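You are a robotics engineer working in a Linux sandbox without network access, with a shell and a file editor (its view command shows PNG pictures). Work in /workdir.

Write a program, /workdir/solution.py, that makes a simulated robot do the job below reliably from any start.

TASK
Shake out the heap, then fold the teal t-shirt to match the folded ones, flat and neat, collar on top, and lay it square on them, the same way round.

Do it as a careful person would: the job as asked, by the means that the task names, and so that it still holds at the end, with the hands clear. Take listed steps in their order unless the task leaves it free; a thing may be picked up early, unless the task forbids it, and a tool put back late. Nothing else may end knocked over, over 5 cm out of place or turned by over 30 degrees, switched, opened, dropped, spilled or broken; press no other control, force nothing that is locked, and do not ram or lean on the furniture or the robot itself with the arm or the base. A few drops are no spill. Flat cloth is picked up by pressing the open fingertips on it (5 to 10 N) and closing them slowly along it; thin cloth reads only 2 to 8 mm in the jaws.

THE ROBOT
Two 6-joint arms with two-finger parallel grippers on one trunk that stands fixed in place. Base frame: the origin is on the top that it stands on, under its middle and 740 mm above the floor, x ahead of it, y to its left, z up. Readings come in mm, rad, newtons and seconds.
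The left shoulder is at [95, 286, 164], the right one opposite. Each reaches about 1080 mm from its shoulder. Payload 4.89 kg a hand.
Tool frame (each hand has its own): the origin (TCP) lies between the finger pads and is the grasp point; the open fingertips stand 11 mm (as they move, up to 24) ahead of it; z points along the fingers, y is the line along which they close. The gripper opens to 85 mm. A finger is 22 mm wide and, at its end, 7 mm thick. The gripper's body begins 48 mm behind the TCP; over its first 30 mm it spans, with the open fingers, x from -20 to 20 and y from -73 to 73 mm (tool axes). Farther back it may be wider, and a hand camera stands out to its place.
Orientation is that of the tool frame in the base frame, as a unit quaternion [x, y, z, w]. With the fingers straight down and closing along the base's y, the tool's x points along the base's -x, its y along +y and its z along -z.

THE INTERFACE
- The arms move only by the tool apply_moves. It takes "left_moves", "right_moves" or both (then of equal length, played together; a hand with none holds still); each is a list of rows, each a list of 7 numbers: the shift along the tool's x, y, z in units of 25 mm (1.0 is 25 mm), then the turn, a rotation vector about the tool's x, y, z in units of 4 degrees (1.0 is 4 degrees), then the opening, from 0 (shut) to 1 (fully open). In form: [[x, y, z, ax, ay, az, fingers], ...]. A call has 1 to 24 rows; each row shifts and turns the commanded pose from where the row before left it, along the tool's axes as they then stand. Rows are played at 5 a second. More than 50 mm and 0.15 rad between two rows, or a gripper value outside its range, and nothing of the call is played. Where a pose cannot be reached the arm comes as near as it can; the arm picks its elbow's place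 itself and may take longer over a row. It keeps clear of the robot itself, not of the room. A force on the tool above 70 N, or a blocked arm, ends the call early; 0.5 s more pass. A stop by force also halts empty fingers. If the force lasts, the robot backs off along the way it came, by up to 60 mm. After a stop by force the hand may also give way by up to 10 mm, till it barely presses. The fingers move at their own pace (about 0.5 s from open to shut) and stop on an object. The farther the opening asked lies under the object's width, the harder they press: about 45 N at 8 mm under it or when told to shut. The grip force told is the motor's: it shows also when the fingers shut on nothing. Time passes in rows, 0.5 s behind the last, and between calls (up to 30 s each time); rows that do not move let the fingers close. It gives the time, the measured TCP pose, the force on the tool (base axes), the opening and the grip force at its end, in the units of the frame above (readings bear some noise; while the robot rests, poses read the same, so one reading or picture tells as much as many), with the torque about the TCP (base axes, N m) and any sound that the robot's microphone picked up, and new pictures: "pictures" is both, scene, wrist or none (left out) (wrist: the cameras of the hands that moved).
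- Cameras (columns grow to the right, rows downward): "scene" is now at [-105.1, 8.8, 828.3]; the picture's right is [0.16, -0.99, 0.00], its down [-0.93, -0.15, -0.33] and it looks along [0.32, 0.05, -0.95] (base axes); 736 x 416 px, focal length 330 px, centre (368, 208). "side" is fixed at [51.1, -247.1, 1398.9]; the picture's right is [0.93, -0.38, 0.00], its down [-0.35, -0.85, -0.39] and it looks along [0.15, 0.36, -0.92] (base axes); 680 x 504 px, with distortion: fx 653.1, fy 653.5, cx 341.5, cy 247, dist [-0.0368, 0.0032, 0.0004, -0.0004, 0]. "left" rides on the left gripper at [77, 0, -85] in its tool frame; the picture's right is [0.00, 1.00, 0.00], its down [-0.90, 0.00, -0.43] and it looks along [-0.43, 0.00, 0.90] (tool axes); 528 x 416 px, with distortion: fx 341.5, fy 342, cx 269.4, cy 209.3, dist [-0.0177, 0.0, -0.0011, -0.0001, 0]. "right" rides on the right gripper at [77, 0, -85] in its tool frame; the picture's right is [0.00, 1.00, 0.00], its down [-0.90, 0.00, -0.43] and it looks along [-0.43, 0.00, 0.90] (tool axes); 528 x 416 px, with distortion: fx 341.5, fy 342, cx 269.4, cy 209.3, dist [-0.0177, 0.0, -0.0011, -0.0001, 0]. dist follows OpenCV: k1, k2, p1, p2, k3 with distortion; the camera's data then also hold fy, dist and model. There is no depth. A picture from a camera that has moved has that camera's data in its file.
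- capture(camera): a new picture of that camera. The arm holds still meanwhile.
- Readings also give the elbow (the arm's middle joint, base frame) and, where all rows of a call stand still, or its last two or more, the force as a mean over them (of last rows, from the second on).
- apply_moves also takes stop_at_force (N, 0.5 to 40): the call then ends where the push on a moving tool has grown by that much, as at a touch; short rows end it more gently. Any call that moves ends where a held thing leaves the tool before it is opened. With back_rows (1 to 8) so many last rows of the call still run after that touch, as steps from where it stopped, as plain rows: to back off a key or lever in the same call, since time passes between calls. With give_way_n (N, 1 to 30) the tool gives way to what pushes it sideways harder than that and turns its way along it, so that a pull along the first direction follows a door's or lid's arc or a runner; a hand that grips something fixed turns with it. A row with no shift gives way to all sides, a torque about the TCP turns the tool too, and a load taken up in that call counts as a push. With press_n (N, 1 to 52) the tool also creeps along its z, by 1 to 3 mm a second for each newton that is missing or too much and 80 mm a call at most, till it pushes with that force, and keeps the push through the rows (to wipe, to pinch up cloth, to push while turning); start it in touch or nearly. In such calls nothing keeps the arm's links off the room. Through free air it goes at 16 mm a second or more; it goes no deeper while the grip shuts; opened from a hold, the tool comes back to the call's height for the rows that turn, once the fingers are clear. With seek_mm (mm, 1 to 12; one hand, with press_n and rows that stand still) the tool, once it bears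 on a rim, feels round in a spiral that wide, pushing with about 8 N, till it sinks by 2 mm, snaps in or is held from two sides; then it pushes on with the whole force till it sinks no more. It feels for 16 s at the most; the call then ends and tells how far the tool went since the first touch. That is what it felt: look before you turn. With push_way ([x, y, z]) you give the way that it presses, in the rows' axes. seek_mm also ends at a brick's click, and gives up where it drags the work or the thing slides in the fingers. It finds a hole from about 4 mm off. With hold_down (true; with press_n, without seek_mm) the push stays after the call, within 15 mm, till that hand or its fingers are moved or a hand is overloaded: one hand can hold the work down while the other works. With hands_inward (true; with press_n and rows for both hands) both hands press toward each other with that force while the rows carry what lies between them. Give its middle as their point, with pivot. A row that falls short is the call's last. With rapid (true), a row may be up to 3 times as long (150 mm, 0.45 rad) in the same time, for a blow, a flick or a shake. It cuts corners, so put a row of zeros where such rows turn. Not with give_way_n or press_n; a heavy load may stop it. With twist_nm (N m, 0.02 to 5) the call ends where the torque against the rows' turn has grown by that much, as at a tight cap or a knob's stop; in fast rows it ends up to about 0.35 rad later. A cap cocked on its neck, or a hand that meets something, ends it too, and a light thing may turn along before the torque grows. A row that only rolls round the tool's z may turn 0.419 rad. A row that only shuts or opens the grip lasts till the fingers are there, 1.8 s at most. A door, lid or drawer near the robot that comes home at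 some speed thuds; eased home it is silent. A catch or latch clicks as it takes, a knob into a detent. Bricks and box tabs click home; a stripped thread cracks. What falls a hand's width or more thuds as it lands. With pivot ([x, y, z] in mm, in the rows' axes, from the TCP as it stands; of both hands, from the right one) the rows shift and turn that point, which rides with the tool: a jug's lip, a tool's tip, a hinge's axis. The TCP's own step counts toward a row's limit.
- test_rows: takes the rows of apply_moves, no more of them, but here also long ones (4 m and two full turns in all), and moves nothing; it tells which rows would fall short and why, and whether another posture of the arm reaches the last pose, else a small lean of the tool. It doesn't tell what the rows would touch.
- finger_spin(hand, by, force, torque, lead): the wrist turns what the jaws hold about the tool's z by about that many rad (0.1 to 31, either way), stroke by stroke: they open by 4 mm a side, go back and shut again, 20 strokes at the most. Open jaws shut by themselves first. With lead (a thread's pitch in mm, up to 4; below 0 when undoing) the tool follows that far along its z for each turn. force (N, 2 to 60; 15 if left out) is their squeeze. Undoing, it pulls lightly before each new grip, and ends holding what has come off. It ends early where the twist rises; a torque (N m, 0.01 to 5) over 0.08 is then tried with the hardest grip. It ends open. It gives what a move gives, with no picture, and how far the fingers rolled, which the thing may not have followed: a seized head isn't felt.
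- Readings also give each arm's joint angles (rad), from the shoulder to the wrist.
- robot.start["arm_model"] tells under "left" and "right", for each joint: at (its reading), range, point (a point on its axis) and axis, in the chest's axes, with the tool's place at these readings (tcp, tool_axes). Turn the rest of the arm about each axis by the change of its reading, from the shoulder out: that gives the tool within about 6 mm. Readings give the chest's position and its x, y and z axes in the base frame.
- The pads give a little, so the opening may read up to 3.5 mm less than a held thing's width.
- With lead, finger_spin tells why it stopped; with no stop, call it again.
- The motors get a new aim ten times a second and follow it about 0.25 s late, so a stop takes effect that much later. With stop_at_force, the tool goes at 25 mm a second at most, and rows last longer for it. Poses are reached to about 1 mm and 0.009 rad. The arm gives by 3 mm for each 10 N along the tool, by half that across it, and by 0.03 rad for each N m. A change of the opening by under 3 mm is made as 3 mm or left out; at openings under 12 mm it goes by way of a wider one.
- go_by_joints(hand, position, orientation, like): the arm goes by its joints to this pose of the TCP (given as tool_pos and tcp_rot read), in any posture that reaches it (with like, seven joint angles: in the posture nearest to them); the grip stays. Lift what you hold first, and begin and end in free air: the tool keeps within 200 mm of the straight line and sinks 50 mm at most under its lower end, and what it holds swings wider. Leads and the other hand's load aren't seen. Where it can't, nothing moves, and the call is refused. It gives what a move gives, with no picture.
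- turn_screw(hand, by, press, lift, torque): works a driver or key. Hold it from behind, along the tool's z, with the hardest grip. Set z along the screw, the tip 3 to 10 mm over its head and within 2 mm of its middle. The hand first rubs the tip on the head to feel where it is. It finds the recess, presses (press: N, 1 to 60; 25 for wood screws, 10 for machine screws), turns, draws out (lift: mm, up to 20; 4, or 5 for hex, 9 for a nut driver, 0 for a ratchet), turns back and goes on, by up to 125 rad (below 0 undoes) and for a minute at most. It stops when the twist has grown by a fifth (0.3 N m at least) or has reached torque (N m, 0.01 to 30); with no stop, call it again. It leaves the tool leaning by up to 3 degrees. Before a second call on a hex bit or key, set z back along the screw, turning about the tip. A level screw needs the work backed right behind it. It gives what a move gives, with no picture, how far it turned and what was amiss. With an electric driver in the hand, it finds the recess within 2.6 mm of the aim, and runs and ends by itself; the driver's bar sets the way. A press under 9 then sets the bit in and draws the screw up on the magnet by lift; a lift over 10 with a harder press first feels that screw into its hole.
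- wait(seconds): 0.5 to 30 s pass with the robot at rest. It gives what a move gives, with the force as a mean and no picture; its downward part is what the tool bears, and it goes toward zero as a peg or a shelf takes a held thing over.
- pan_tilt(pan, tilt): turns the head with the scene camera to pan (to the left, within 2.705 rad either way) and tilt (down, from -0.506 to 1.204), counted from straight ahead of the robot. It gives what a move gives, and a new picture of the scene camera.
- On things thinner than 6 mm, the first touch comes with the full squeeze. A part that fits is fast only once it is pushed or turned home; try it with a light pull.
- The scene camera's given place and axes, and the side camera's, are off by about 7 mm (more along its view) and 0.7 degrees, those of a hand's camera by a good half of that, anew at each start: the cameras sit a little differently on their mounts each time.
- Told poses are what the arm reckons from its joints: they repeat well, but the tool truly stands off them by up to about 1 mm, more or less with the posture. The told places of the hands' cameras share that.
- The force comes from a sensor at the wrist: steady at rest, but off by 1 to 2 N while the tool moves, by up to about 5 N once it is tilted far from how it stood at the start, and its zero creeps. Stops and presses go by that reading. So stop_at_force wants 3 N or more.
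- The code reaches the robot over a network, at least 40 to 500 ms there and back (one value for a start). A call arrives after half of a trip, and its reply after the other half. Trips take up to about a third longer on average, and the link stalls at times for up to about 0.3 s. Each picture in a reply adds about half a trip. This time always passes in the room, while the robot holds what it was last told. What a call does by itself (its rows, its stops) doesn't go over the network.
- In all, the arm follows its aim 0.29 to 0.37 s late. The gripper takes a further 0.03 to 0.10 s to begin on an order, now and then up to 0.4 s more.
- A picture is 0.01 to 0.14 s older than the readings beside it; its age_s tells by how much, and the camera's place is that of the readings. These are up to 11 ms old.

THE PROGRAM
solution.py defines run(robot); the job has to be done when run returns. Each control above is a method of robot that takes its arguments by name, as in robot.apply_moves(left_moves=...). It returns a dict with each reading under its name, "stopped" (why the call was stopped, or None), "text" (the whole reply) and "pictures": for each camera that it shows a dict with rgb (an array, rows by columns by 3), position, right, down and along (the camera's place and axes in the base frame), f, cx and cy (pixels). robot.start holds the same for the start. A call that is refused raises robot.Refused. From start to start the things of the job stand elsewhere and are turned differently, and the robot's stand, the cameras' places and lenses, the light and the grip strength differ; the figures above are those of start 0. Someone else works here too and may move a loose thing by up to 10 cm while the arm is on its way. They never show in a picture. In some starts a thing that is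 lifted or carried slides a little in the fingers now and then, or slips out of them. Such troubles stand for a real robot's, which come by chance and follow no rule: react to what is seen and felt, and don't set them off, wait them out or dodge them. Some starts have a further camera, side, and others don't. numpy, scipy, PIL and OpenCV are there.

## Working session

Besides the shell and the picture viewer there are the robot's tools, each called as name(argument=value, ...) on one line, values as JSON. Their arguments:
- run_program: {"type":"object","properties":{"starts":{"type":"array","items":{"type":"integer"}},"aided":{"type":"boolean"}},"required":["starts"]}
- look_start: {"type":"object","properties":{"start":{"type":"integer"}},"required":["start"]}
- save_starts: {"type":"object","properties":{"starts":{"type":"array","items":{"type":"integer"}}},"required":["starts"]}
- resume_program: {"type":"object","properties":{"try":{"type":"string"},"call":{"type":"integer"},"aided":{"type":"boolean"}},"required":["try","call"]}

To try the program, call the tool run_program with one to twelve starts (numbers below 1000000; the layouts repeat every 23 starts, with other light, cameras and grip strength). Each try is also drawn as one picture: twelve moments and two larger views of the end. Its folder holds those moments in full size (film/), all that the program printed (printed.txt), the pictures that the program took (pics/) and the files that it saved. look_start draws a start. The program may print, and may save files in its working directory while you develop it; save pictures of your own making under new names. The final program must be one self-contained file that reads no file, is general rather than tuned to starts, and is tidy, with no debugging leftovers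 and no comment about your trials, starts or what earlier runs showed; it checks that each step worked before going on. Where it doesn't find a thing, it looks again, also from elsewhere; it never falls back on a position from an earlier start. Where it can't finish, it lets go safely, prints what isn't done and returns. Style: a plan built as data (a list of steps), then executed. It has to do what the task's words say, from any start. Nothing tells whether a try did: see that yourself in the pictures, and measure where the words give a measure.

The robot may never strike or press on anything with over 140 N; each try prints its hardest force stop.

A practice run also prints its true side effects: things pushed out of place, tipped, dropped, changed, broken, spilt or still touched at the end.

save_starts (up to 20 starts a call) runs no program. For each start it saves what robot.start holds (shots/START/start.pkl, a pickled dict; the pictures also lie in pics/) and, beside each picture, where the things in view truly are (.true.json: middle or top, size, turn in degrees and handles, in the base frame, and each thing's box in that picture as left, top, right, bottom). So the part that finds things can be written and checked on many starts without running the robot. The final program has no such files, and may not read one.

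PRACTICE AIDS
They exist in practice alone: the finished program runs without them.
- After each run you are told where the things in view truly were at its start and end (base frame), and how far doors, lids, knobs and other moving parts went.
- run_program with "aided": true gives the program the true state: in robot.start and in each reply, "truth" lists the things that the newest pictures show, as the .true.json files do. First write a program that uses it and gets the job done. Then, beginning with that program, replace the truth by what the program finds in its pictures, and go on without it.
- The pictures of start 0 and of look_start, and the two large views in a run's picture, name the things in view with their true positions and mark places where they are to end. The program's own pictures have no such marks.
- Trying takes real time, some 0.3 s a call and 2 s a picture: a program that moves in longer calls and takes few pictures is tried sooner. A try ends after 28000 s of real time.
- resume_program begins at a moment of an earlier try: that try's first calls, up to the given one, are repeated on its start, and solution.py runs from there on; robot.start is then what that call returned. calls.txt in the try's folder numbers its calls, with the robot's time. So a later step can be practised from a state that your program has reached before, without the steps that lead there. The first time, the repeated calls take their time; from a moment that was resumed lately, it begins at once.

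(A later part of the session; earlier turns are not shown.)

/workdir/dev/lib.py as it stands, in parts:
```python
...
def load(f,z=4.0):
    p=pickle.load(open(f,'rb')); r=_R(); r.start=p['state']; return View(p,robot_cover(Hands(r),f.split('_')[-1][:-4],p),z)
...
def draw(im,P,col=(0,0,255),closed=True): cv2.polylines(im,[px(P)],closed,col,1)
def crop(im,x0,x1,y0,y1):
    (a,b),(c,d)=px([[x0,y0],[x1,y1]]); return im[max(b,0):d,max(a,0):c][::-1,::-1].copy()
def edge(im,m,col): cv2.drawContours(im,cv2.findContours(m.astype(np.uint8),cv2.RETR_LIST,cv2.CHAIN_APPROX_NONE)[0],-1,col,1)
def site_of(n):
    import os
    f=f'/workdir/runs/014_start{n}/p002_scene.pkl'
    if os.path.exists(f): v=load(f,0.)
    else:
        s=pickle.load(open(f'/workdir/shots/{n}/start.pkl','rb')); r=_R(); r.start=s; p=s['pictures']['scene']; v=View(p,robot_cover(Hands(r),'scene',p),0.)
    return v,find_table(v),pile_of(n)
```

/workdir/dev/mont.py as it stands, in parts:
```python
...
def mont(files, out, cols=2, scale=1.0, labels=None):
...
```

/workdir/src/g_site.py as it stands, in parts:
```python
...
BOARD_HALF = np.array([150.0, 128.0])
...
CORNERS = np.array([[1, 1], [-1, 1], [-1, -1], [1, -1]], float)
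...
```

```bash
cd /workdir; cat src/i_ways.py; cat dev/t4.py dev/lib.py dev/mk.sh dev/dbg.py dev/tail.py
```

```text
# ---------------------------------------------------------------- the ways that the job needs

PINCH_OPENING, PINCH_FORCE = 42.0, 7.0
HANG_HEIGHT, TRAIL, CORNER_SPAN = 590.0, 200.0, 420.0
FOLD_LINE, FOLD_LEAN = 104.0, 0.6
EDGE_TURNS = (0.0, 0.35, -0.35)


def corner_turns(sense):
    """A corner may be pinched across either of its edges, or between them."""
    return tuple(sense * np.pi / 4 * np.arange(3))


def inward(frame, side, size):
    """A lean that keeps the wrist of the hand on that side of a frame away from the other hand."""
    return size * np.array([0.3, -side]) @ frame.axes


def trail_line(lane, hand):
    """Where the lowest tip of the hanging shirt is to come down, and the way that its hand then goes."""
    way = np.array([0.3, 0.95 * SIDE[hand]]) @ lane.axes
    return lane([-10, 0]) - 60 * way, way


def lay_way(frame, side, yaw, first, last, half_span):
    """Lays cloth that hangs from two hands down along a frame, from first to last."""
    drop = last - first + 20
    return [(at(frame([first + share * (last - first), side * half_span]), z), yaw, inward(frame, side, size) - back * frame.axes[0])
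            for share, z, size, back in ((0, drop + 10, 0.2, 0), (0.45, 0.4 * drop, 0.2, 0), (1, 14, 0.05, 0.5))]


def leaving(way, toward):
    """A way with a last station that draws the opened fingers off the cloth."""
    tip, yaw, lean = way[-1]
    return way + [(tip + at(25 * toward, 65), yaw, lean)]


def opening_way(lane, side, yaw):
    """Lays down the shirt that hangs by two opposite corners."""
    return leaving([(at(lane([-40, side * 190]), 390), yaw, inward(lane, side, 0.3)),
                    *lay_way(lane, side, yaw, -150, 150, CORNER_SPAN / 2)], lane.axes[0])


def swung(start, end, half_span, z, side, yaw):
    """Stations that carry a hand from one frame to another, at a fixed span from its fellow."""
    turn = wrap(end.angle - start.angle)
    frames = [(Frame(start.origin + share * (end.origin - start.origin), start.angle + share * turn), share * turn)
              for share in np.linspace(0, 1, 2 + int(abs(turn) / 0.6))]
    return [(at(frame([0, side * half_span]), z), yaw + turned, inward(frame, side, 0.25)) for frame, turned in frames]


def bed_way(site, bed, side, yaw, along, half_span):
    """Lays the shirt that hangs by its shoulders on its bed; what comes beyond the table's edge is let down."""
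    way = lay_way(bed, side, yaw, -232, along, half_span)
    tip, yaw, lean = way[-1]
    beyond = max(0.0, -sample(site.table, tip) - 45)
    return leaving(way + [(tip - at(0.3 * beyond * bed.axes[0], 0.8 * beyond), yaw, lean)], bed.axes[0])


def shoulder_ways(site, grips, yaws, middle, bed, along, half_span):
    """From pinching the shoulders, the left one first, to shaking over the middle and laying the shirt on its bed."""
    start, ways = Frame(middle, bearing(grips[0] - grips[1]) - np.pi / 2), []
    for side, grip, yaw in zip((1, -1), grips, yaws):
        square = yaw + wrap(2 * (start.angle + np.pi / 2 - yaw)) / 2
        carried = swung(start, Frame(bed([-120, 0]), bed.angle), half_span - 12, 500, side, square)
        ways.append([(at(grip, 6), yaw, (0, 0)), (at(grip, 150), yaw, inward(start, side, 0.1)), *carried,
                     *bed_way(site, bed, side, carried[-1][1], along, half_span)])
    return ways, [EDGE_TURNS] * 2, HANDS


def fold_way(start, end, yaw, rest_height):
    """Carries an edge over in an arc a little flatter than the flap's own."""
    toward, length = unit(end - start), norm(end - start)
    top = 0.36 * length
    arc = ((0.17, 0.7 * top + 6, -0.2), (0.5, top + 6, 0.2), (0.8, 0.6 * top + rest_height, 0.7), (1, rest_height, 1))
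    return leaving([(at(start, 6), yaw, (0, 0))] + [(at(start + share * length * toward, z), yaw, -toward * FOLD_LEAN * lean)
                                                    for share, z, lean in arc], toward)


def side_ways(shirt, side, grips, line=FOLD_LINE):
    """Folds the points grips of one side, as (along, out), over the line; with the turns that their pinches allow."""
    return ([fold_way(shirt([along, side * out]), shirt([along, side * (2 * line - out + 8)]), shirt.angle, 16)
             for along, out in grips], [corner_turns(side) if along < -190 else EDGE_TURNS for along, _ in grips])


def draw_ways(shirt, grips, goal):
    """Draws the strip, held at grips on its hem, to another frame."""
    ways = [[(at(shirt(grip), 6), shirt.angle + np.pi / 2, (0, 0)),
             (at((shirt(grip) + goal(grip)) / 2, 30), shirt.angle + np.pi / 2 + wrap(goal.angle - shirt.angle) / 2, (0, 0)),
             (at(goal(grip), 16), shirt.angle + np.pi / 2 + wrap(goal.angle - shirt.angle), 0.3 * goal.axes[0])] for grip in grips]
    return [leaving(way, -0.5 * goal.axes[0]) for way in ways], [corner_turns(-np.sign(grip[1])) for grip in grips]


def half_ways(shirt, grips, top):
    """Folds the hem, held at grips, up to the top."""
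    return ([fold_way(shirt(grip), shirt([top - 28, grip[1]]), shirt.angle + np.pi / 2, 26) for grip in grips],
            [corner_turns(-np.sign(grip[1])) for grip in grips])


def stack_ways(fold, target, length):
    """Turns the packet over like a page, from the frame at the middle of its fold to the one on the pile."""
    ways = []
    for side in (1, -1):
        across, yaw = side * 80, fold.angle + np.pi / 2
        carried = swung(Frame(fold([124, 0]), fold.angle), Frame(target([-length - 15, 0]), target.angle), 80, 335, side, yaw)
        laid = [(at(target([along, across]), PILE_TOP + z), carried[-1][1], -target.axes[0] * FOLD_LEAN * lean)
                for along, z, lean in ((2 - length, length - 10, 0), (-152, 140, 0.3), (-62, 60, 0.7), (-8, 18, 1))]
        ways.append(leaving([(at(fold([10, across]), 22), yaw, (0, 0)), (at(fold([74, across]), 170), yaw, (0, 0)), *carried, *laid],
                            target.axes[0]))
    return ways, [(0.0, -0.6), (0.0, 0.6)]


# ---------------------------------------------------------------- choosing where to work

WORK_MIDDLE, HEADINGS = np.array([330.0, 0.0]), np.radians(np.arange(-120, 121, 5))
SHOULDER_GRIP = np.array([186.0, 152.0])
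SLEEVE_GRIPS = np.array([[120.0, 251.0], [85.0, 229.0], [50.0, 205.0], [20.0, 163.0], [-20.0, 161.0], [-60.0, 160.0]])
CORNER_GRIP = np.array([-218.0, 155.0])
HEM_GRIPS = np.array([[-222.0, 88.0], [-222.0, -88.0]])
STRIP = CORNERS * [234.0, 108.0]
LANE_EDGE = np.array([[165, 235], [165, -235], [-40, -215], [-165, -120], [-165, 190]], float)
LANE_GRIPS = np.array([[-150.0, 90.0], [-70.0, -195.0]])


def looked_up(grid, points):
    cells = np.clip(((points - CORNER) / CELL).astype(int), 0, np.array(grid.shape) - 1)
    return grid[cells[..., 0], cells[..., 1]]


def ranked_frames(site, shape, borne, grips, near, angles):
    """Frames at which a shape has room, best first: the points borne lie on the table and the grips are free."""
    origins = GRID[::4, ::4][site.free[::4, ::4] > 60]
    origins = origins[norm(origins - near) < 380][:, None]
    inside = filled(shape)
    outside, body, board = -depth_in(inside), GRID[::12, ::12][inside[::12, ::12]], site.pile(rim(BOARD_HALF, 20))
    found = []
    for angle in angles:
        turned = Frame((0, 0), angle)
        lacks = [20 - looked_up(site.table, origins + turned(borne)),
                 (8 - looked_up(outside, turned.local(board - origins))) * 0.8,
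                 24 + POST_RADII - looked_up(outside, turned.local(POSTS - origins)),
                 (60 - looked_up(site.posts, origins + turned(grips))) * 0.7,
                 (30 - looked_up(site.board, origins + turned(grips))) * 0.7]
        cost = sum((np.maximum(0, lack.max(1)) / 20) ** 2 for lack in lacks)
        cost += 12 * (looked_up(site.table, origins + turned(body)) < 8).mean(1) ** 0.7
        cost += 0.3 * angle ** 2 + (norm(origins[:, 0] - near) / 250) ** 2
        for _ in range(4):
            best = np.argmin(cost)
            found.append((cost[best], Frame(origins[best, 0], angle)))
            cost = np.where(norm(origins - origins[best])[:, 0] < 25, np.inf, cost)
    return sorted(found, key=lambda entry: entry[0])


def cheapest(frames, efforts, enough=5):
    """The cost and the frame that are least once the arms' efforts there are counted in."""
    found = []
    for cost, frame in frames[:120]:
        if len(found) >= enough or (found and cost > min(found)[0] - 0.5):
            break
        for effort in efforts(frame):
            cost += 0.25 * effort
            if effort >= 100:
                break
        else:
            found.append((cost, len(found), frame))
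    return (min(found)[0], min(found)[2]) if found else (np.inf, None)


def choose_lane(site):
    """Where the shirt is hung up and first laid half open."""
    def efforts(lane):
        yaw = lane.angle + np.pi / 2
        yield site.plan([opening_way(lane, side, yaw) for side in (1, -1)], hands=HANDS)[0]
        yield site.plan([[(at(grip, z), yaw, (0, 0)) for z in (6, 150)] for grip in lane(LANE_GRIPS)], [EDGE_TURNS] * 2, HANDS)[0]

    return cheapest(ranked_frames(site, LANE_EDGE, LANE_EDGE[2:], LANE_GRIPS, WORK_MIDDLE, HEADINGS), efforts)[1]


def hangs_over(site, shirt):
    return sample(site.table, shirt([[234, 52], [234, -52], [212, 104], [212, -104]])).min() < -25


def choose_strip(site, shirt, grips):
    """The cost and the frame of a place wholly on the table to which the strip can be drawn back."""
    def efforts(goal):
        yield site.plan(*draw_ways(shirt, grips, goal))[0]
        yield site.plan(*half_ways(goal, grips, 234))[0]

    frames = []
    for cost, goal in ranked_frames(site, STRIP, STRIP[1:3], grips, shirt.origin, shirt.angle + np.radians(np.arange(-30, 31, 5))):
        pull = goal.local(shirt([-234, 0])) + [234, 0]
        if pull[0] > 20 and not hangs_over(site, goal):
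            frames.append((cost + 3 * bearing(pull) ** 2 + 2 * wrap(goal.angle - shirt.angle) ** 2, goal))
    return cheapest(sorted(frames, key=lambda entry: entry[0]), efforts, 3)


def choose_bed(site, lane):
    """Where the shirt is laid flat and folded."""
    def efforts(bed):
        yield site.plan([bed_way(site, bed, side, bed.angle + np.pi / 2, *SHOULDER_GRIP) for side in (1, -1)], hands=HANDS)[0]
        for side in (1, -1):
            borne = sample(site.table, bed(SLEEVE_GRIPS * [1, side])) > 25
            yield site.plan(*side_ways(bed, side, [SLEEVE_GRIPS[np.argmax(borne)], CORNER_GRIP]))[0] + 2 * np.argmax(borne)
        yield site.plan(*shoulder_ways(site, lane(LANE_GRIPS), [lane.angle + np.pi / 2] * 2, lane.origin, bed, *SHOULDER_GRIP))[0]
        cost, strip = choose_strip(site, bed, HEM_GRIPS) if hangs_over(site, bed) else (site.plan(*half_ways(bed, HEM_GRIPS, 234))[0], bed)
        yield cost
        yield site.plan(*stack_ways(strip, Frame(site.pile([119, 0]), site.pile.angle), 238))[0]

    borne = np.array([[-234, 164], [-234, -164], [0, 172], [0, -172]], float)
    grips = np.array([*SLEEVE_GRIPS[:3], CORNER_GRIP, HEM_GRIPS[0]])
    return cheapest(ranked_frames(site, EDGE, borne, np.vstack([grips, grips * [1, -1]]), WORK_MIDDLE, HEADINGS), efforts)[1]
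exec(open('/workdir/dev/lib.py').read())
import time
for n in [int(a) for a in sys.argv[1:]]:
    v,table,G=site_of(n); site=Site(table,G); t=time.process_time(); im=v.rgb[...,::-1].copy(); lab=str(n)
    lane=choose_lane(site)
    if lane:
        draw(im,lane(LANE_EDGE),(255,128,0)); lab+=' lane %.0f'%np.degrees(lane.angle)
        bed=choose_bed(site,lane)
        if bed:
            draw(im,bed(EDGE),(0,255,255)); lab+=' bed %.0f'%np.degrees(bed.angle)
            e=bed(resampled(np.vstack([EDGE,EDGE[:1]]),10)); lab+=' t%.0f b%.0f p%.0f'%tuple(sample(m,e).min() for m in (site.table,site.board,site.posts))
            if hangs_over(site,bed): draw(im,choose_strip(site,bed,HEM_GRIPS)[1](STRIP),(0,0,255))
    print(lab,'cpu %.0f'%(time.process_time()-t),flush=True)
    pickle.dump((crop(im,-200,700,-500,500),lab),open(f'/tmp/plan{n}.pkl','wb'))
import glob,sys,pickle,json
sys.path.insert(0,'/workdir/dev')
exec(''.join(open(f).read() for f in sorted(glob.glob('/workdir/src/[a-y]_*.py'))))
PILES = {0: (539.0, 343.0, 25.0), 1: (312.0, 255.0, 102.0), 2: (428.0, 330.0, 32.0), 3: (432.0, 304.0, 36.0), 4: (279.0, 285.0, 88.0), 5: (193.0, 215.0, 87.0), 6: (168.0, -214.0, -101.0), 7: (459.0, 195.0, 27.0), 8: (516.0, 322.0, 38.0), 9: (521.0, 280.0, 58.0), 10: (334.0, 252.0, 72.0), 11: (391.0, 395.0, 98.0), 12: (320.0, 317.0, 77.0), 13: (359.0, 317.0, 79.0), 14: (311.0, 369.0, 66.0), 15: (435.0, 225.0, 52.0), 16: (356.0, 333.0, 96.0), 17: (433.0, 185.0, 43.0), 18: (310.0, 472.0, 111.0), 19: (483.0, 198.0, 49.0), 20: (370.0, 362.0, 115.0), 21: (345.0, 370.0, 66.0), 22: (182.0, -212.0, -98.0)}
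def pile_of(n): x,y,a=PILES[n%23]; return Frame((x,y),np.radians(a-90))
from mont import mont
class _R: pass
def load(f,z=4.0):
    p=pickle.load(open(f,'rb')); r=_R(); r.start=p['state']; return View(p,robot_cover(Hands(r),f.split('_')[-1][:-4],p),z)
def px(P): return np.round((np.asarray(P)[...,:2]-CORNER)[...,::-1]/CELL).astype(np.int32)
def draw(im,P,col=(0,0,255),closed=True): cv2.polylines(im,[px(P)],closed,col,1)
def crop(im,x0,x1,y0,y1):
    (a,b),(c,d)=px([[x0,y0],[x1,y1]]); return im[max(b,0):d,max(a,0):c][::-1,::-1].copy()
def edge(im,m,col): cv2.drawContours(im,cv2.findContours(m.astype(np.uint8),cv2.RETR_LIST,cv2.CHAIN_APPROX_NONE)[0],-1,col,1)
def site_of(n):
    import os
    f=f'/workdir/runs/014_start{n}/p002_scene.pkl'
    if os.path.exists(f): v=load(f,0.)
    else:
        s=pickle.load(open(f'/workdir/shots/{n}/start.pkl','rb')); r=_R(); r.start=s; p=s['pictures']['scene']; v=View(p,robot_cover(Hands(r),'scene',p),0.)
    return v,find_table(v),pile_of(n)
#!/bin/bash
cd /workdir; cat src/[a-y]_*.py dev/dbg.py "$@" dev/tail.py > solution.py; python3 -m py_compile solution.py && date

import time as _time, pickle as _pickle
_T0 = _time.time(); _LOG = open("log.txt", "w"); _N = [0]
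def log(*a):
    print(*[np.round(x, 1).tolist() if isinstance(x, np.ndarray) else round(x, 2) if isinstance(x, float) else x for x in a], file=_LOG, flush=True)
_call = Arms.call
def _logged(self, control, **arguments):
    import sys
    r = _call(self, control, **arguments); _N[0] += 1
    f = sys._getframe(1); names = []
    while f and len(names) < 6:
        if f.f_code.co_name not in ("send", "play", "run", "<module>", "picture", "<dictcomp>", "<listcomp>"): names.append(f.f_code.co_name)
        if f.f_code.co_name == "run": break
        f = f.f_back
    s = f"#{_N[0]} t={r['clock']:.1f} real={_time.time()-_T0:.0f} cpu={_time.process_time():.1f} {control} {arguments.get('camera','')} {'<'.join(names[:3])}"
    if control != "capture":
        for h in HANDS:
            if h + "_moves" in arguments or control == "wait":
                s += f" | {h[0]} {np.round(r[h+'_tool_pos']).astype(int).tolist()} F{r[h+'_ft_force']} w{r[h+'_width']}"
    if r["stopped"]: s += " STOP " + r["stopped"][:90]
    log(s)
    for c, p in (r.get("pictures") or {}).items():
        _pickle.dump(dict(p, state={k: v for k, v in r.items() if k not in ("pictures", "text")}), open(f"p{_N[0]:03d}_{c}.pkl", "wb"))
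    t = truth(r)
    if t and r.get("pictures"): log("     truth", t["own_corners"], "neck", t["neck"], "open", t["lies_open"], "top", t["top_z"])
    return r
Arms.call = _logged
def truth(r, name="teal t-shirt"):
    T = r.get("truth") or []
    for t in (T if isinstance(T, list) else T["things"]):
        if t["name"] == name: return t

_run = run
def run(robot):
    try:
        _run(robot)
    except Exception:
        import traceback
        log(traceback.format_exc()); print("EXC", traceback.format_exc().strip().splitlines()[-1])
```

```bash
cd /workdir; cat dev/e8.py; cat dev/x_fold.py; cat dev/x_base.py | head -150
```

```text
def run(robot):
    k = [11, 12, 14, 37, 4, 20, 34, 35, 60, 57, 58, 43].index(START)
    rel = k % 2; two = (k // 2) % 2; log("variant", rel, two)
    A = Eyes(robot); C = np.array([350., -60.])
    to_diagonal(A, "left", C, 520)
    v, m = look(A, (360, -60), 220, 260); L = outline(m); N = np.array(truth(A.now)["neck"][:2]); i = np.argmin(norm(L - N)); n = len(L)
    S = []
    for sg in (1, -1):
        j = i + sg * int(180 / CELL); t = unit(L[(j + 8) % n] - L[(j - 8) % n]); S.append((L[j % n] + 8 * perp(t), bearing(t)))
    S.sort(key=lambda s: -s[0][1]); log("spots", S)
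    pinch(A, dict(zip(HANDS, S)), w=42)
    sep = A.tip("left") - A.tip("right"); turn = np.pi / 2 - bearing(sep); yaws = {h: A.yaw(h) + turn for h in HANDS}; half = norm(sep) / 2
    yaws = {h: np.pi / 2 * np.sign(np.sin(yaws[h])) for h in HANDS}
    A.carry({h: [(A.tip(h) + 150 * UP, A.yaw(h), inl(h, .1)), (at((330, -60 + (half - 15) * SIDE[h]), 500), yaws[h], inl(h, .3))] for h in HANDS}, speed=350)
    shake(A, 2)
    A.shift({h: [0, 40 * SIDE[h], 0] for h in HANDS}, stop_at_force=3, speed=40); log("span", 2 * half, norm(A.tip("left") - A.tip("right")))
    x1 = {11: 545, 12: 575, 14: 570, 4: 555, 20: 530}[START % 23]
    lay(A, x1 - 420, x1, 440, yaws); release(A)
    fold_all(A, (x1 - 178, -60), rel, two, true_pile())
BODY = np.vstack([resampled(np.array([[30, 171], [-234, 164], [-234, -164], [30, -171.]]), 12),
                  resampled(np.vstack([HALF_EDGE[4:0:-1], HALF_EDGE[:5] * [1, -1]]), 12)])
def take(A, ways, w=42, press=7, hands=None):
    cost, poses = plan_ways(ways, hands=hands); log("cost", cost, poses and list(poses))
    if poses is None: raise Trouble("no plan")
    goals = dict(ASIDE); goals.update({h: (p[0][0] + 50 * UP, p[0][1]) for h, p in poses.items()})
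    A.travel(goals, opening={h: w / 85 for h in poses})
    A.go({h: [p[0]] for h, p in poses.items()})
    A.send({h: [[0] * 6 + [w / 85]] * 2 + [[0] * 7] for h in poses}, press_n=press)
    return {h: p[1:] for h, p in poses.items()}
def over(start, end, yaw, z1, lean, hs=0.36, z0=6):
    d = unit(end - start); L = norm(end - start)
    return [(at(start, z0), yaw, (0, 0))] + [(at(start + d * L * u, z), yaw, -d * lean * l) for u, z, l in
            ((0.17, 0.7 * hs * L + 6, -0.2), (0.5, hs * L + 6, 0.2), (0.8, 0.6 * hs * L + z1, 0.7), (1.0, z1, 1.0))]
def leave(way, d, rel):
    tip, yaw, lean = way[-1]
    if rel == 0: return way + [(tip + at(d * 2, 0), yaw, lean), (tip + at(d * 25, 65), yaw, lean)]
    return way + [(tip + at(d * 24, 0), yaw, lean), (tip + at(d * 24, 70), yaw, lean)]
def letgo(A, poses, rel, w=0.4):
    A.go({h: [p[-2]] for h, p in poses.items()}, opening={h: w for h in poses}, speed=50)
    A.go({h: [p[-1]] for h, p in poses.items()})
def side_fold(A, F, L, sg, rel, half=104):
    P = F.local(L) * [1, sg]
    hem = P[np.argmax(P @ [-1, 1])]; edge = P[(abs(P[:, 0] - hem[0] - 25) < 12) & (P[:, 1] > 0), 1].mean()
    ax = unit([-0.52, 0.85]); S = P[(P[:, 0] > -20) & (P[:, 1] > 0)]; end = S[S @ ax > (S @ ax).max() - 18].mean(0)
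    grips = [end - [0, 14], np.array([hem[0] + 22, edge - 8])]; log("grips", grips)
    short = 8 if rel == 0 else 16
    ways = [over(F(g * [1, sg]), F([g[0], sg * (2 * half - g[1] + short)]), F.angle, 16 if rel == 0 else 12, 0.6 if rel == 0 else 0.0) for g in grips]
    poses = take(A, [leave(w, -sg * F.axes[1], rel) for w in ways]); A.go({h: p[:-2] for h, p in poses.items()}, speed=140); letgo(A, poses, rel)
def half_fold(A, F, L, rel):
    P = F.local(L); top = P[:, 0].max(); ways = []
    for sg in (1, -1):
        Q = P * [1, sg]; side = Q[(Q[:, 1] > 0) & (abs(Q[:, 0] + 190) < 25), 1].mean(); hem = Q[(abs(Q[:, 1] - side + 30) < 12) & (Q[:, 0] < 0), 0].mean()
        g = np.array([hem + 9, sg * (side - 24)]); log("hem", g, top)
        ways.append(over(F(g), F([top - 35, g[1]]), F.angle + np.pi / 2, 26 if rel == 0 else 22, 0.6 if rel == 0 else 0.0))
    poses = take(A, [leave(w, F.axes[0], rel) for w in ways]); A.go({h: p[:-2] for h, p in poses.items()}, speed=160); letgo(A, poses, rel)
def transfer(A, F, L, G, two, rel, w=60):
    P = F.local(L); mid = (P[:, 1].max() + P[:, 1].min()) / 2; ways = []
    turn = wrap(G.angle - F.angle); M = Frame(G.origin, G.angle)
    for s in ((80, -80) if two else (0,)):
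        fold = P[(abs(P[:, 1] - mid - s) < 15) & (P[:, 0] < 110), 0].mean(); g = F([fold + 14, mid + s]); y0 = F.angle + np.pi / 2; y1 = y0 + turn; d = G.axes[0]
        lean = 0.6 if rel == 0 else 0.0; e = 122 - (8 if rel == 0 else 16)
        ways.append([(at(g, 22), y0, (0, 0)), (at(g + 60 * F.axes[0], 170), y0, (0, 0)), (at(g + 110 * F.axes[0], 340), y0, (0, 0)),
                     (at(G([-150, s]), 330), y1, (0, 0)), (at(G([-120, s]), 280), y1, (0, 0)), (at(G([-30, s]), 190), y1, -d * lean * 0.3), (at(G([60, s]), 110), y1, -d * lean * 0.7), (at(G([e, s]), 68), y1, -d * lean)])
    poses = take(A, [leave(y, G.axes[0], rel) for y in ways], w=w)
    A.go({h: p[:3] for h, p in poses.items()}, speed=180); corners(A, 0.85)
    A.go({h: p[3:-2] for h, p in poses.items()}, speed=120); letgo(A, poses, rel, 0.6)
def fold_all(A, c, rel, two, pile):
    v, m = look(A, c); F, miss = fit_edge(depth_in(m), BODY, Frame(c, 0)); log("fit", F.origin, F.angle, np.abs(miss).mean())
    side_fold(A, F, outline(m), -1, rel)
    side_fold(A, F, outline(m), 1, rel)
    v, m = look(A, F.origin, 260, 180, 8)
    half_fold(A, F, outline(m), rel)
    v, m = look(A, F([117, 0]), 160, 160, 12)
    transfer(A, F, outline(m), pile, two, rel)
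    look(A, pile.origin, 170, 170, 65)
PILES = {0: (539.0, 343.0, 25.0), 1: (312.0, 255.0, 102.0), 2: (428.0, 330.0, 32.0), 3: (432.0, 304.0, 36.0), 4: (279.0, 285.0, 88.0), 5: (193.0, 215.0, 87.0), 6: (168.0, -214.0, -101.0), 7: (459.0, 195.0, 27.0), 8: (516.0, 322.0, 38.0), 9: (521.0, 280.0, 58.0), 10: (334.0, 252.0, 72.0), 11: (391.0, 395.0, 98.0), 12: (320.0, 317.0, 77.0), 13: (359.0, 317.0, 79.0), 14: (311.0, 369.0, 66.0), 15: (435.0, 225.0, 52.0), 16: (356.0, 333.0, 96.0), 17: (433.0, 185.0, 43.0), 18: (310.0, 472.0, 111.0), 19: (483.0, 198.0, 49.0), 20: (370.0, 362.0, 115.0), 21: (345.0, 370.0, 66.0), 22: (182.0, -212.0, -98.0)}
def true_pile():
    x, y, yaw = PILES[START % 23]; return Frame((x, y), D(yaw - 90))
import os, re
D = np.radians
START = int(re.findall(r"start(\d+)", os.getcwd() + "start11")[0])
def goodyaw(h, xy, yaw):
    want = bearing(np.asarray(xy) - SHOULDER[h][:2]) + SIDE[h] * 0.3
    return yaw if abs(wrap(yaw - want)) <= np.pi / 2 else yaw + np.pi
def pinch(A, spots, w=45, press=7, z=6, fix=True):
    spots = {h: (xy, goodyaw(h, xy, y) if fix else y) for h, (xy, y) in spots.items()}
    offs = {h: np.outer([0, .15, -.15, .3, -.3, .45, -.45, .6, -.6], heading(y)) for h, (xy, y) in spots.items()}
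    low = A.poses_for({h: (at(xy, z), y, (0, 0)) for h, (xy, y) in spots.items()}, offsets=offs)
    A.travel({h: (p + 50 * UP, R) for h, (p, R) in low.items()}, opening={h: w / 85 for h in spots})
    A.go({h: [low[h]] for h in spots})
    A.send({h: [[0] * 6 + [w / 85]] * 2 + [[0] * 7] for h in spots}, press_n=press)
def corners(A, tilt=1.05):
    A.call("pan_tilt", pan=0, tilt=tilt); return np.array(truth(A.now)["own_corners"])
def parkpose(h): return (at((560, 520 * SIDE[h]), 300), fingers_down(0))
def park(A, hands=HANDS):
    A.travel({h: parkpose(h) for h in hands}, opening={h: 1 for h in hands})
def inl(h, a): return np.array([0.3, -SIDE[h]]) * a
def lay(A, x0, x1, drop, yaws, lean=0.5, z=14):
    y = {h: A.tip(h)[1] - 3 * SIDE[h] for h in HANDS}; s = np.sign(x1 - x0)
    A.carry({h: [(at((x0, y[h]), drop + 10), yaws[h], inl(h, .2)), (at((x0 + 0.45 * (x1 - x0), y[h]), 0.4 * drop), yaws[h], inl(h, .2)), (at((x1, y[h]), z), yaws[h], inl(h, .05) + [-lean * s, 0])] for h in HANDS})
def release(A, hands=HANDS):
    A.grip({h: 0.4 for h in hands})
    A.shift({h: 60 * UP - 50 * A.axes(h)[:, 2] for h in hands}, speed=400)
def box(c, hx, hy): return np.array(c) + np.array([[sx * hx, sy * hy] for sx in (-1, -.5, 0, .5, 1) for sy in (-1, -.5, 0, .5, 1) if max(abs(sx), abs(sy)) == 1 and (sx > -.4 or abs(sy) < 1 or hy < 200)])
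def look(A, c, hx=260, hy=280, z=4.0):
    v = A.look(box(c, hx, hy), z)
    m = ndimage.binary_fill_holes(max(blobs(grown(grown(v.teal | v.purple, 4), -4)), key=lambda b: sample(depth_in(b), c)))
    log("area", area(m))
    return v, m
def to_diagonal(A, hold, C, x1):
    c = np.array(truth(A.robot.start)["centre"][:2]); free = OTHER[hold]
    A.travel({hold: (at(c, 120), fingers_down(-0.8 * SIDE[hold])), free: (at((520, 330 * SIDE[free]), 300), fingers_down(-0.5 * SIDE[free]))}, opening={hold: 0.45})
    A.shift({hold: -60 * UP}); A.grip({hold: 0})
    for k in range(2):
        free = OTHER[hold]; d = np.array([0.3, 0.95 * SIDE[hold]]); T = C - 60 * d; yw = -0.8 * SIDE[hold]
        A.carry({hold: [(at(T, 400), yw, inl(hold, .2)), (at(T, 590), yw, inl(hold, .4))]}, speed=450)
        P = corners(A, 0.7); i = np.argmin(P[:, 2]) if k == 0 else np.argmin(P[:2, 2]); length = 590 - P[i, 2]; log("length", length)
        A.carry({hold: [(at(T, length - 10), yw, inl(hold, .3)), (at(T + 200 * d, length - 200), yw, inl(hold, .3))]})
        P = corners(A)
        pinch(A, {free: (P[i, :2] + 8 * d, bearing(d) + np.pi / 2 * (k == 1))})
        if k == 0:
            A.send({free: [[0, 0, -1.8, 0, 0, 0, 0]] * 3, hold: [[0] * 6 + [1]] * 3})
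            A.travel({hold: (at(C + [150, 380 * SIDE[hold]], 330), fingers_down(-0.5 * SIDE[hold]))})
            hold = free
    yaws = {h: A.yaw(h) for h in HANDS}
    A.carry({h: [(at((330, C[1] + 190 * SIDE[h]), 380), yaws[h], inl(h, .3))] for h in HANDS}, speed=350)
    lay(A, x1 - 300, x1, 320, yaws); release(A)
def shake(A, kind):
    def rows(h, steps): return [list(A.axes(h).T @ np.array(s, float) / 25) + [0, 0, 0, 0] for s in steps]
    if kind == 1: steps = [[0, 0, 70], [0, 0, 0], [0, 0, -70], [0, 0, 0]] * 2
    if kind == 2: steps = [[90, 0, 30], [0, 0, 0], [-90, 0, -30], [0, 0, 0]] * 2
    A.send({h: rows(h, steps + [[0, 0, 0]] * 3) for h in HANDS}, rapid=True)
```

View /workdir/start0/pics/000_scene.png

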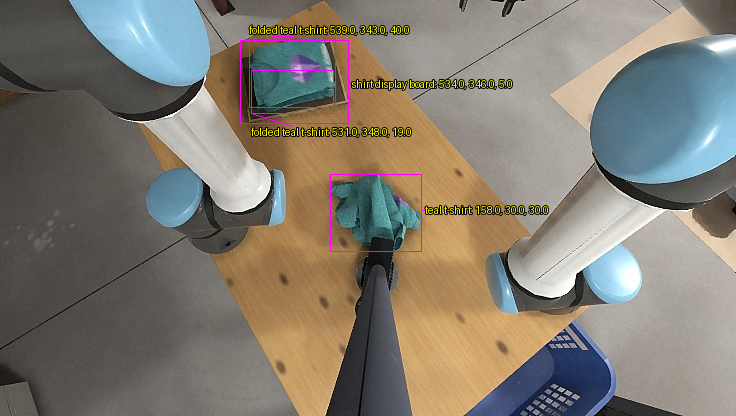

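```bash
cd /workdir; cat dev/planshow.py dev/mont.py dev/show.py dev/oshow.py dev/wshow.py dev/mock.py dev/e7.py; cat > /tmp/all.py <<'E'
exec(open('/workdir/dev/lib.py').read())
ims=[];labs=[]
for n in range(23):
    v,table,G=site_of(n); im=v.rgb[...,::-1].copy()
    edge(im,table>0,(0,0,255)); draw(im,G(CORNERS*BOARD_HALF),(0,255,255)); draw(im,G([[0,0],[122,0]]),(0,255,255))
    ims.append(cv2.resize(crop(im,-250,950,-750,750),None,fx=.42,fy=.42,interpolation=cv2.INTER_AREA)); labs.append(str(n))
import inspect; print(inspect.getsource(mont))
pickle.dump((ims,labs),open('/tmp/all.pkl','wb'))
E
OMP_NUM_THREADS=1 python3 /tmp/all.py
```

```text
import sys,pickle; sys.path.insert(0,'/workdir/dev')
from mont import mont
d=[pickle.load(open(f'/tmp/plan{n}.pkl','rb')) for n in sys.argv[1:]]
mont([a for a,b in d],'/workdir/dev/a.png',4,0.9,[b for a,b in d])
import sys, cv2, numpy as np
def mont(files, out, cols=2, scale=1.0, labels=None):
    ims=[cv2.imread(f) if isinstance(f,str) else f for f in files]
    ims=[cv2.resize(i,None,fx=scale,fy=scale,interpolation=cv2.INTER_AREA if scale<1 else cv2.INTER_CUBIC) for i in ims]
    h=max(i.shape[0] for i in ims); w=max(i.shape[1] for i in ims)
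    rows=(len(ims)+cols-1)//cols
    M=np.zeros((rows*h,cols*w,3),np.uint8)
    for k,i in enumerate(ims):
        r,c=divmod(k,cols); M[r*h:r*h+i.shape[0],c*w:c*w+i.shape[1]]=i
        lab=labels[k] if labels else (files[k][-32:] if isinstance(files[k],str) else str(k))
        cv2.putText(M,lab,(c*w+4,r*h+14),cv2.FONT_HERSHEY_SIMPLEX,0.45,(0,255,255),1)
    cv2.imwrite(out,M)
if __name__=='__main__':
    mont(sys.argv[4:],sys.argv[1],int(sys.argv[2]),float(sys.argv[3]))
import sys,glob,pickle,cv2,re,os
sys.path.insert(0,'/workdir/dev')
from mont import mont
# usage: show.py cols scale run:calls ...   calls: comma list or a-b
cols,scale=int(sys.argv[1]),float(sys.argv[2]); ims=[];labs=[]
for spec in sys.argv[3:]:
    run,calls=spec.split(':')
    for d in sorted(glob.glob('/workdir/runs/'+run)):
        fs=sorted(glob.glob(d+'/p[0-9]*.pkl'))
        sel=[]
        for c in calls.split(','):
            if c.startswith('-'): sel+=fs[int(c):][:1]; continue
            m=re.match(r'(\d+)(?:-(\d+))?([a-z]*)',c); a=int(m[1]); b=int(m[2] or a)
            sel+=[f for f in fs if a<=int(os.path.basename(f)[1:4])<=b and m[3] in os.path.basename(f)[4:]]
        for f in sel:
            im=pickle.load(open(f,'rb'))['rgb'][...,::-1]
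            if im.shape[1]>700: im=im[:,104:632]
            ims.append(im.copy()); labs.append(os.path.basename(d)+' '+os.path.basename(f)[1:-4])
mont(ims,'/workdir/dev/a.png',cols,scale,labs)
import sys,glob,pickle,cv2,re,os
sys.path.insert(0,'/workdir/dev')
from mont import mont; from util import *
# usage: oshow.py cols res x0,x1,y0,y1 run:calls ...
cols,res=int(sys.argv[1]),float(sys.argv[2]); x0,x1,y0,y1=map(float,sys.argv[3].split(',')); ims=[];labs=[]
for spec in sys.argv[4:]:
    run,calls=spec.split(':')
    for d in sorted(glob.glob('/workdir/runs/'+run)):
        fs=sorted(glob.glob(d+'/p[0-9]*.pkl')); sel=[]
        for c in calls.split(','):
            if c.startswith('-'): sel+=fs[int(c):][:1]; continue
            m=re.match(r'(\d+)(?:-(\d+))?([a-z]*)',c); a=int(m[1]); b=int(m[2] or a)
            sel+=[f for f in fs if a<=int(os.path.basename(f)[1:4])<=b and m[3] in os.path.basename(f)[4:]]
        for f in sel:
            p=pickle.load(open(f,'rb')); im=ortho(p,float(os.environ.get('Z',5)),x0,x1,y0,y1,res)
            T=p['state'].get('truth') or []
            for t in (T if isinstance(T,list) else T['things']):
                if t['name']=='teal t-shirt':
                    for k,P in enumerate(t['own_corners']+[t['neck']]):
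                        cv2.drawMarker(im,(int((y1-P[1])/res),int((x1-P[0])/res)),[(0,0,255),(0,0,255),(0,255,255),(0,255,255),(255,0,255)][k],cv2.MARKER_CROSS,10,1)
            ims.append(im); labs.append(os.path.basename(d)+' '+os.path.basename(f)[1:-4])
mont(ims,'/workdir/dev/a.png',cols,1,labs)
import sys,glob,pickle,cv2,re,os
sys.path.insert(0,'/workdir/dev')
from mont import mont; from util import *
# usage: wshow.py cols res half picks run...   picks: indices into the wrist pictures; centred on the true shirt
cols,res,half=int(sys.argv[1]),float(sys.argv[2]),float(sys.argv[3]); picks=[int(k) for k in sys.argv[4].split(',')]; ims=[];labs=[]
for run in sys.argv[5:]:
    for d in sorted(glob.glob('/workdir/runs/'+run)):
        fs=sorted(glob.glob(d+'/p[0-9]*_left.pkl')+glob.glob(d+'/p[0-9]*_right.pkl'))
        for k in picks:
            if k>=len(fs) or -k>len(fs): ims.append(np.zeros((10,10,3),np.uint8)); labs.append(''); continue
            p=pickle.load(open(fs[k],'rb')); T=p['state'].get('truth') or []
            t=[t for t in (T if isinstance(T,list) else T['things']) if t['name']=='teal t-shirt']
            c=t[0]['centre'] if t else p.get('target',[350,0,5])
            im=ortho(p,c[2],c[0]-half,c[0]+half,c[1]-half,c[1]+half,res)
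            if t:
                for j,P in enumerate(t[0]['own_corners']+[t[0]['neck']]):
                    cv2.drawMarker(im,(int((c[1]+half-P[1])/res),int((c[0]+half-P[0])/res)),[(0,0,255),(0,0,255),(0,255,255),(0,255,255),(255,0,255)][j],cv2.MARKER_CROSS,8,1)
            ims.append(im); labs.append(os.path.basename(d)[4:]+' '+os.path.basename(fs[k])[1:4]+(f" z{t[0]['top_z']:.0f} o{t[0]['lies_open']}" if t else ''))
mont(ims,'/workdir/dev/a.png',cols,1,labs)
"""Kinematic stand-in for the robot: checks that a program's calls are well formed and feasible."""
import sys, os, pickle, json, runpy, numpy as np
sys.path.insert(0,'/workdir/src')
from a_kin import *
class Mock:
    class Refused(Exception): pass
    def __init__(s, n, truths=None):
        s.start=pickle.load(open(f'/workdir/shots/{n}/start.pkl','rb')); s.st=dict(s.start); s.truths=truths or []
        s.start['truth']=json.load(open(f'/workdir/shots/{n}/pics/000_scene.true.json'))['things']; s.st['truth']=s.start['truth']
    def out(s,**k): return {**s.st,'pictures':{},**k}
    def apply_moves(s,**k):
        lim=3 if k.get('rapid') else 1
        for h in HANDS:
            rows=k.get(h+'_moves')
            if not rows: continue
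            assert len(rows)<=24
            p=np.array(s.st[h+'_tool_pos'],float); R=Rotation.from_quat(s.st[h+'_tcp_rot']).as_matrix()
            for r in rows:
                r=np.array(r); assert norm(r[:3])*25<=50*lim and np.radians(norm(r[3:6])*4)<=0.15*lim and 0<=r[6]<=1, r
                p=p+R@r[:3]*25; R=R@spin(np.radians(r[3:6]*4))
            q=inverse(h,p,R)[0]
            s.st.update({h+'_tool_pos':p.tolist(),h+'_tcp_rot':Rotation.from_matrix(R).as_quat().tolist(),h+'_joint angles':np.insert(q,2,0).tolist(),h+'_width':max(4.5,85*rows[-1][6])})
            n=len(rows)
        s.st['clock']+=0.7+0.2*n
        return s.out()
    def capture(s,camera): return {'pictures':{camera:s.start['pictures'][camera]},'stopped':None}
    def pan_tilt(s,pan,tilt):
        s.st['clock']+=1.4
        if s.truths:
            c,nk=s.truths.pop(0); s.st['truth']=[dict(name='teal t-shirt',own_corners=c,neck=nk,centre=np.mean(c,0).tolist(),lies_open=0,top_z=0)]
        return s.out(pictures={'scene':s.start['pictures']['scene']})
    def wait(s,seconds): s.st['clock']+=seconds; return s.out()
if __name__=='__main__':
    os.makedirs('/tmp/mock',exist_ok=True); os.chdir('/tmp/mock')
    T=eval(open(sys.argv[2]).read()) if len(sys.argv)>2 else None
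    runpy.run_path('/workdir/solution.py')['run'](Mock(int(sys.argv[1]),T))
    print(''.join(open('log.txt').readlines()[-12:]))
def run(robot):
    st = robot.start
    if not st.get("pictures") or "left" not in st["pictures"]:
        st["pictures"] = {c: robot.capture(camera=c)["pictures"][c] for c in ("left", "right", "scene")}
    A = Eyes(robot)
    look(A, (390, -50))
def mont(files, out, cols=2, scale=1.0, labels=None):
    ims=[cv2.imread(f) if isinstance(f,str) else f for f in files]
    ims=[cv2.resize(i,None,fx=scale,fy=scale,interpolation=cv2.INTER_AREA if scale<1 else cv2.INTER_CUBIC) for i in ims]
    h=max(i.shape[0] for i in ims); w=max(i.shape[1] for i in ims)
    rows=(len(ims)+cols-1)//cols
    M=np.zeros((rows*h,cols*w,3),np.uint8)
    for k,i in enumerate(ims):
        r,c=divmod(k,cols); M[r*h:r*h+i.shape[0],c*w:c*w+i.shape[1]]=i
        lab=labels[k] if labels else (files[k][-32:] if isinstance(files[k],str) else str(k))
        cv2.putText(M,lab,(c*w+4,r*h+14),cv2.FONT_HERSHEY_SIMPLEX,0.45,(0,255,255),1)
    cv2.imwrite(out,M)
```

```bash
cd /workdir; cat > /tmp/all2.py <<'E'
import sys,pickle; sys.path.insert(0,'/workdir/dev')
from mont import mont
ims,labs=pickle.load(open('/tmp/all.pkl','rb'))
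mont(ims,'/workdir/dev/a.png',6,1,labs)
E
python3 /tmp/all2.py
```

```text
(no output)
```

View /workdir/dev/a.png

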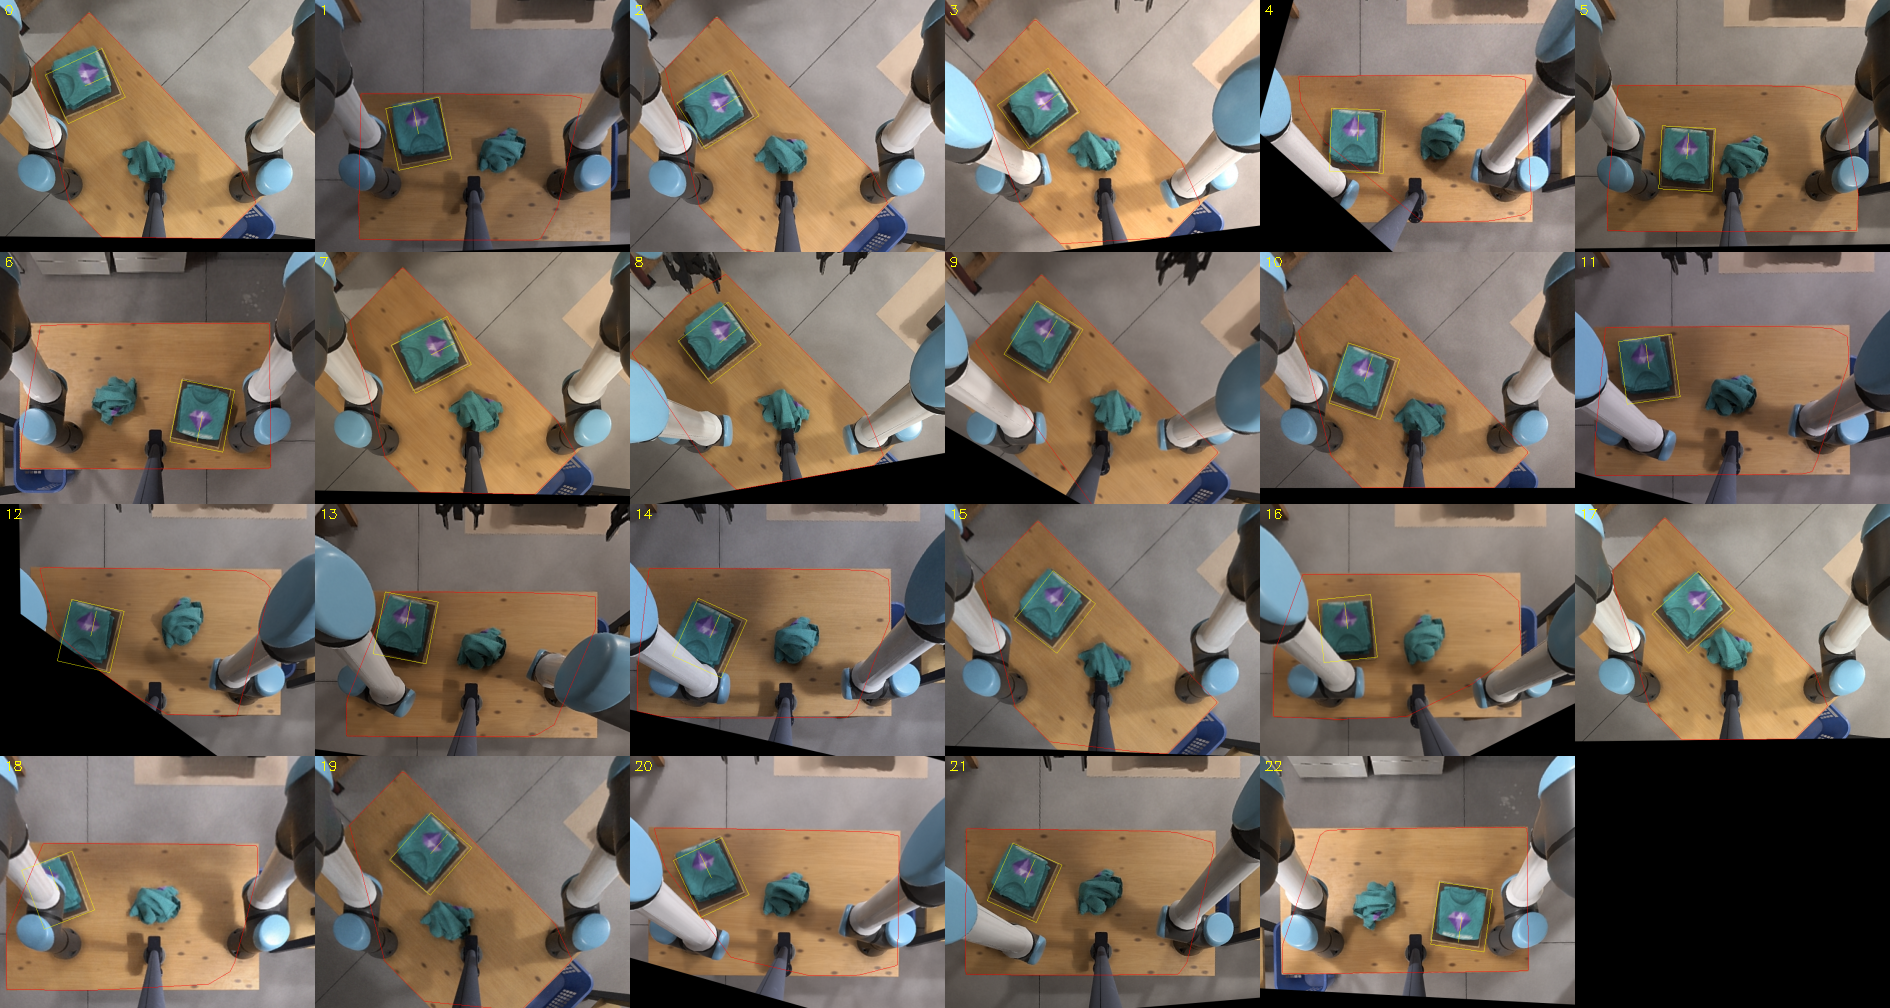

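```bash
cd /workdir; OMP_NUM_THREADS=1 python3 dev/wshow.py 10 3.2 300 0,1,2,3,4 '012_*'
```

```text
(no output)
```

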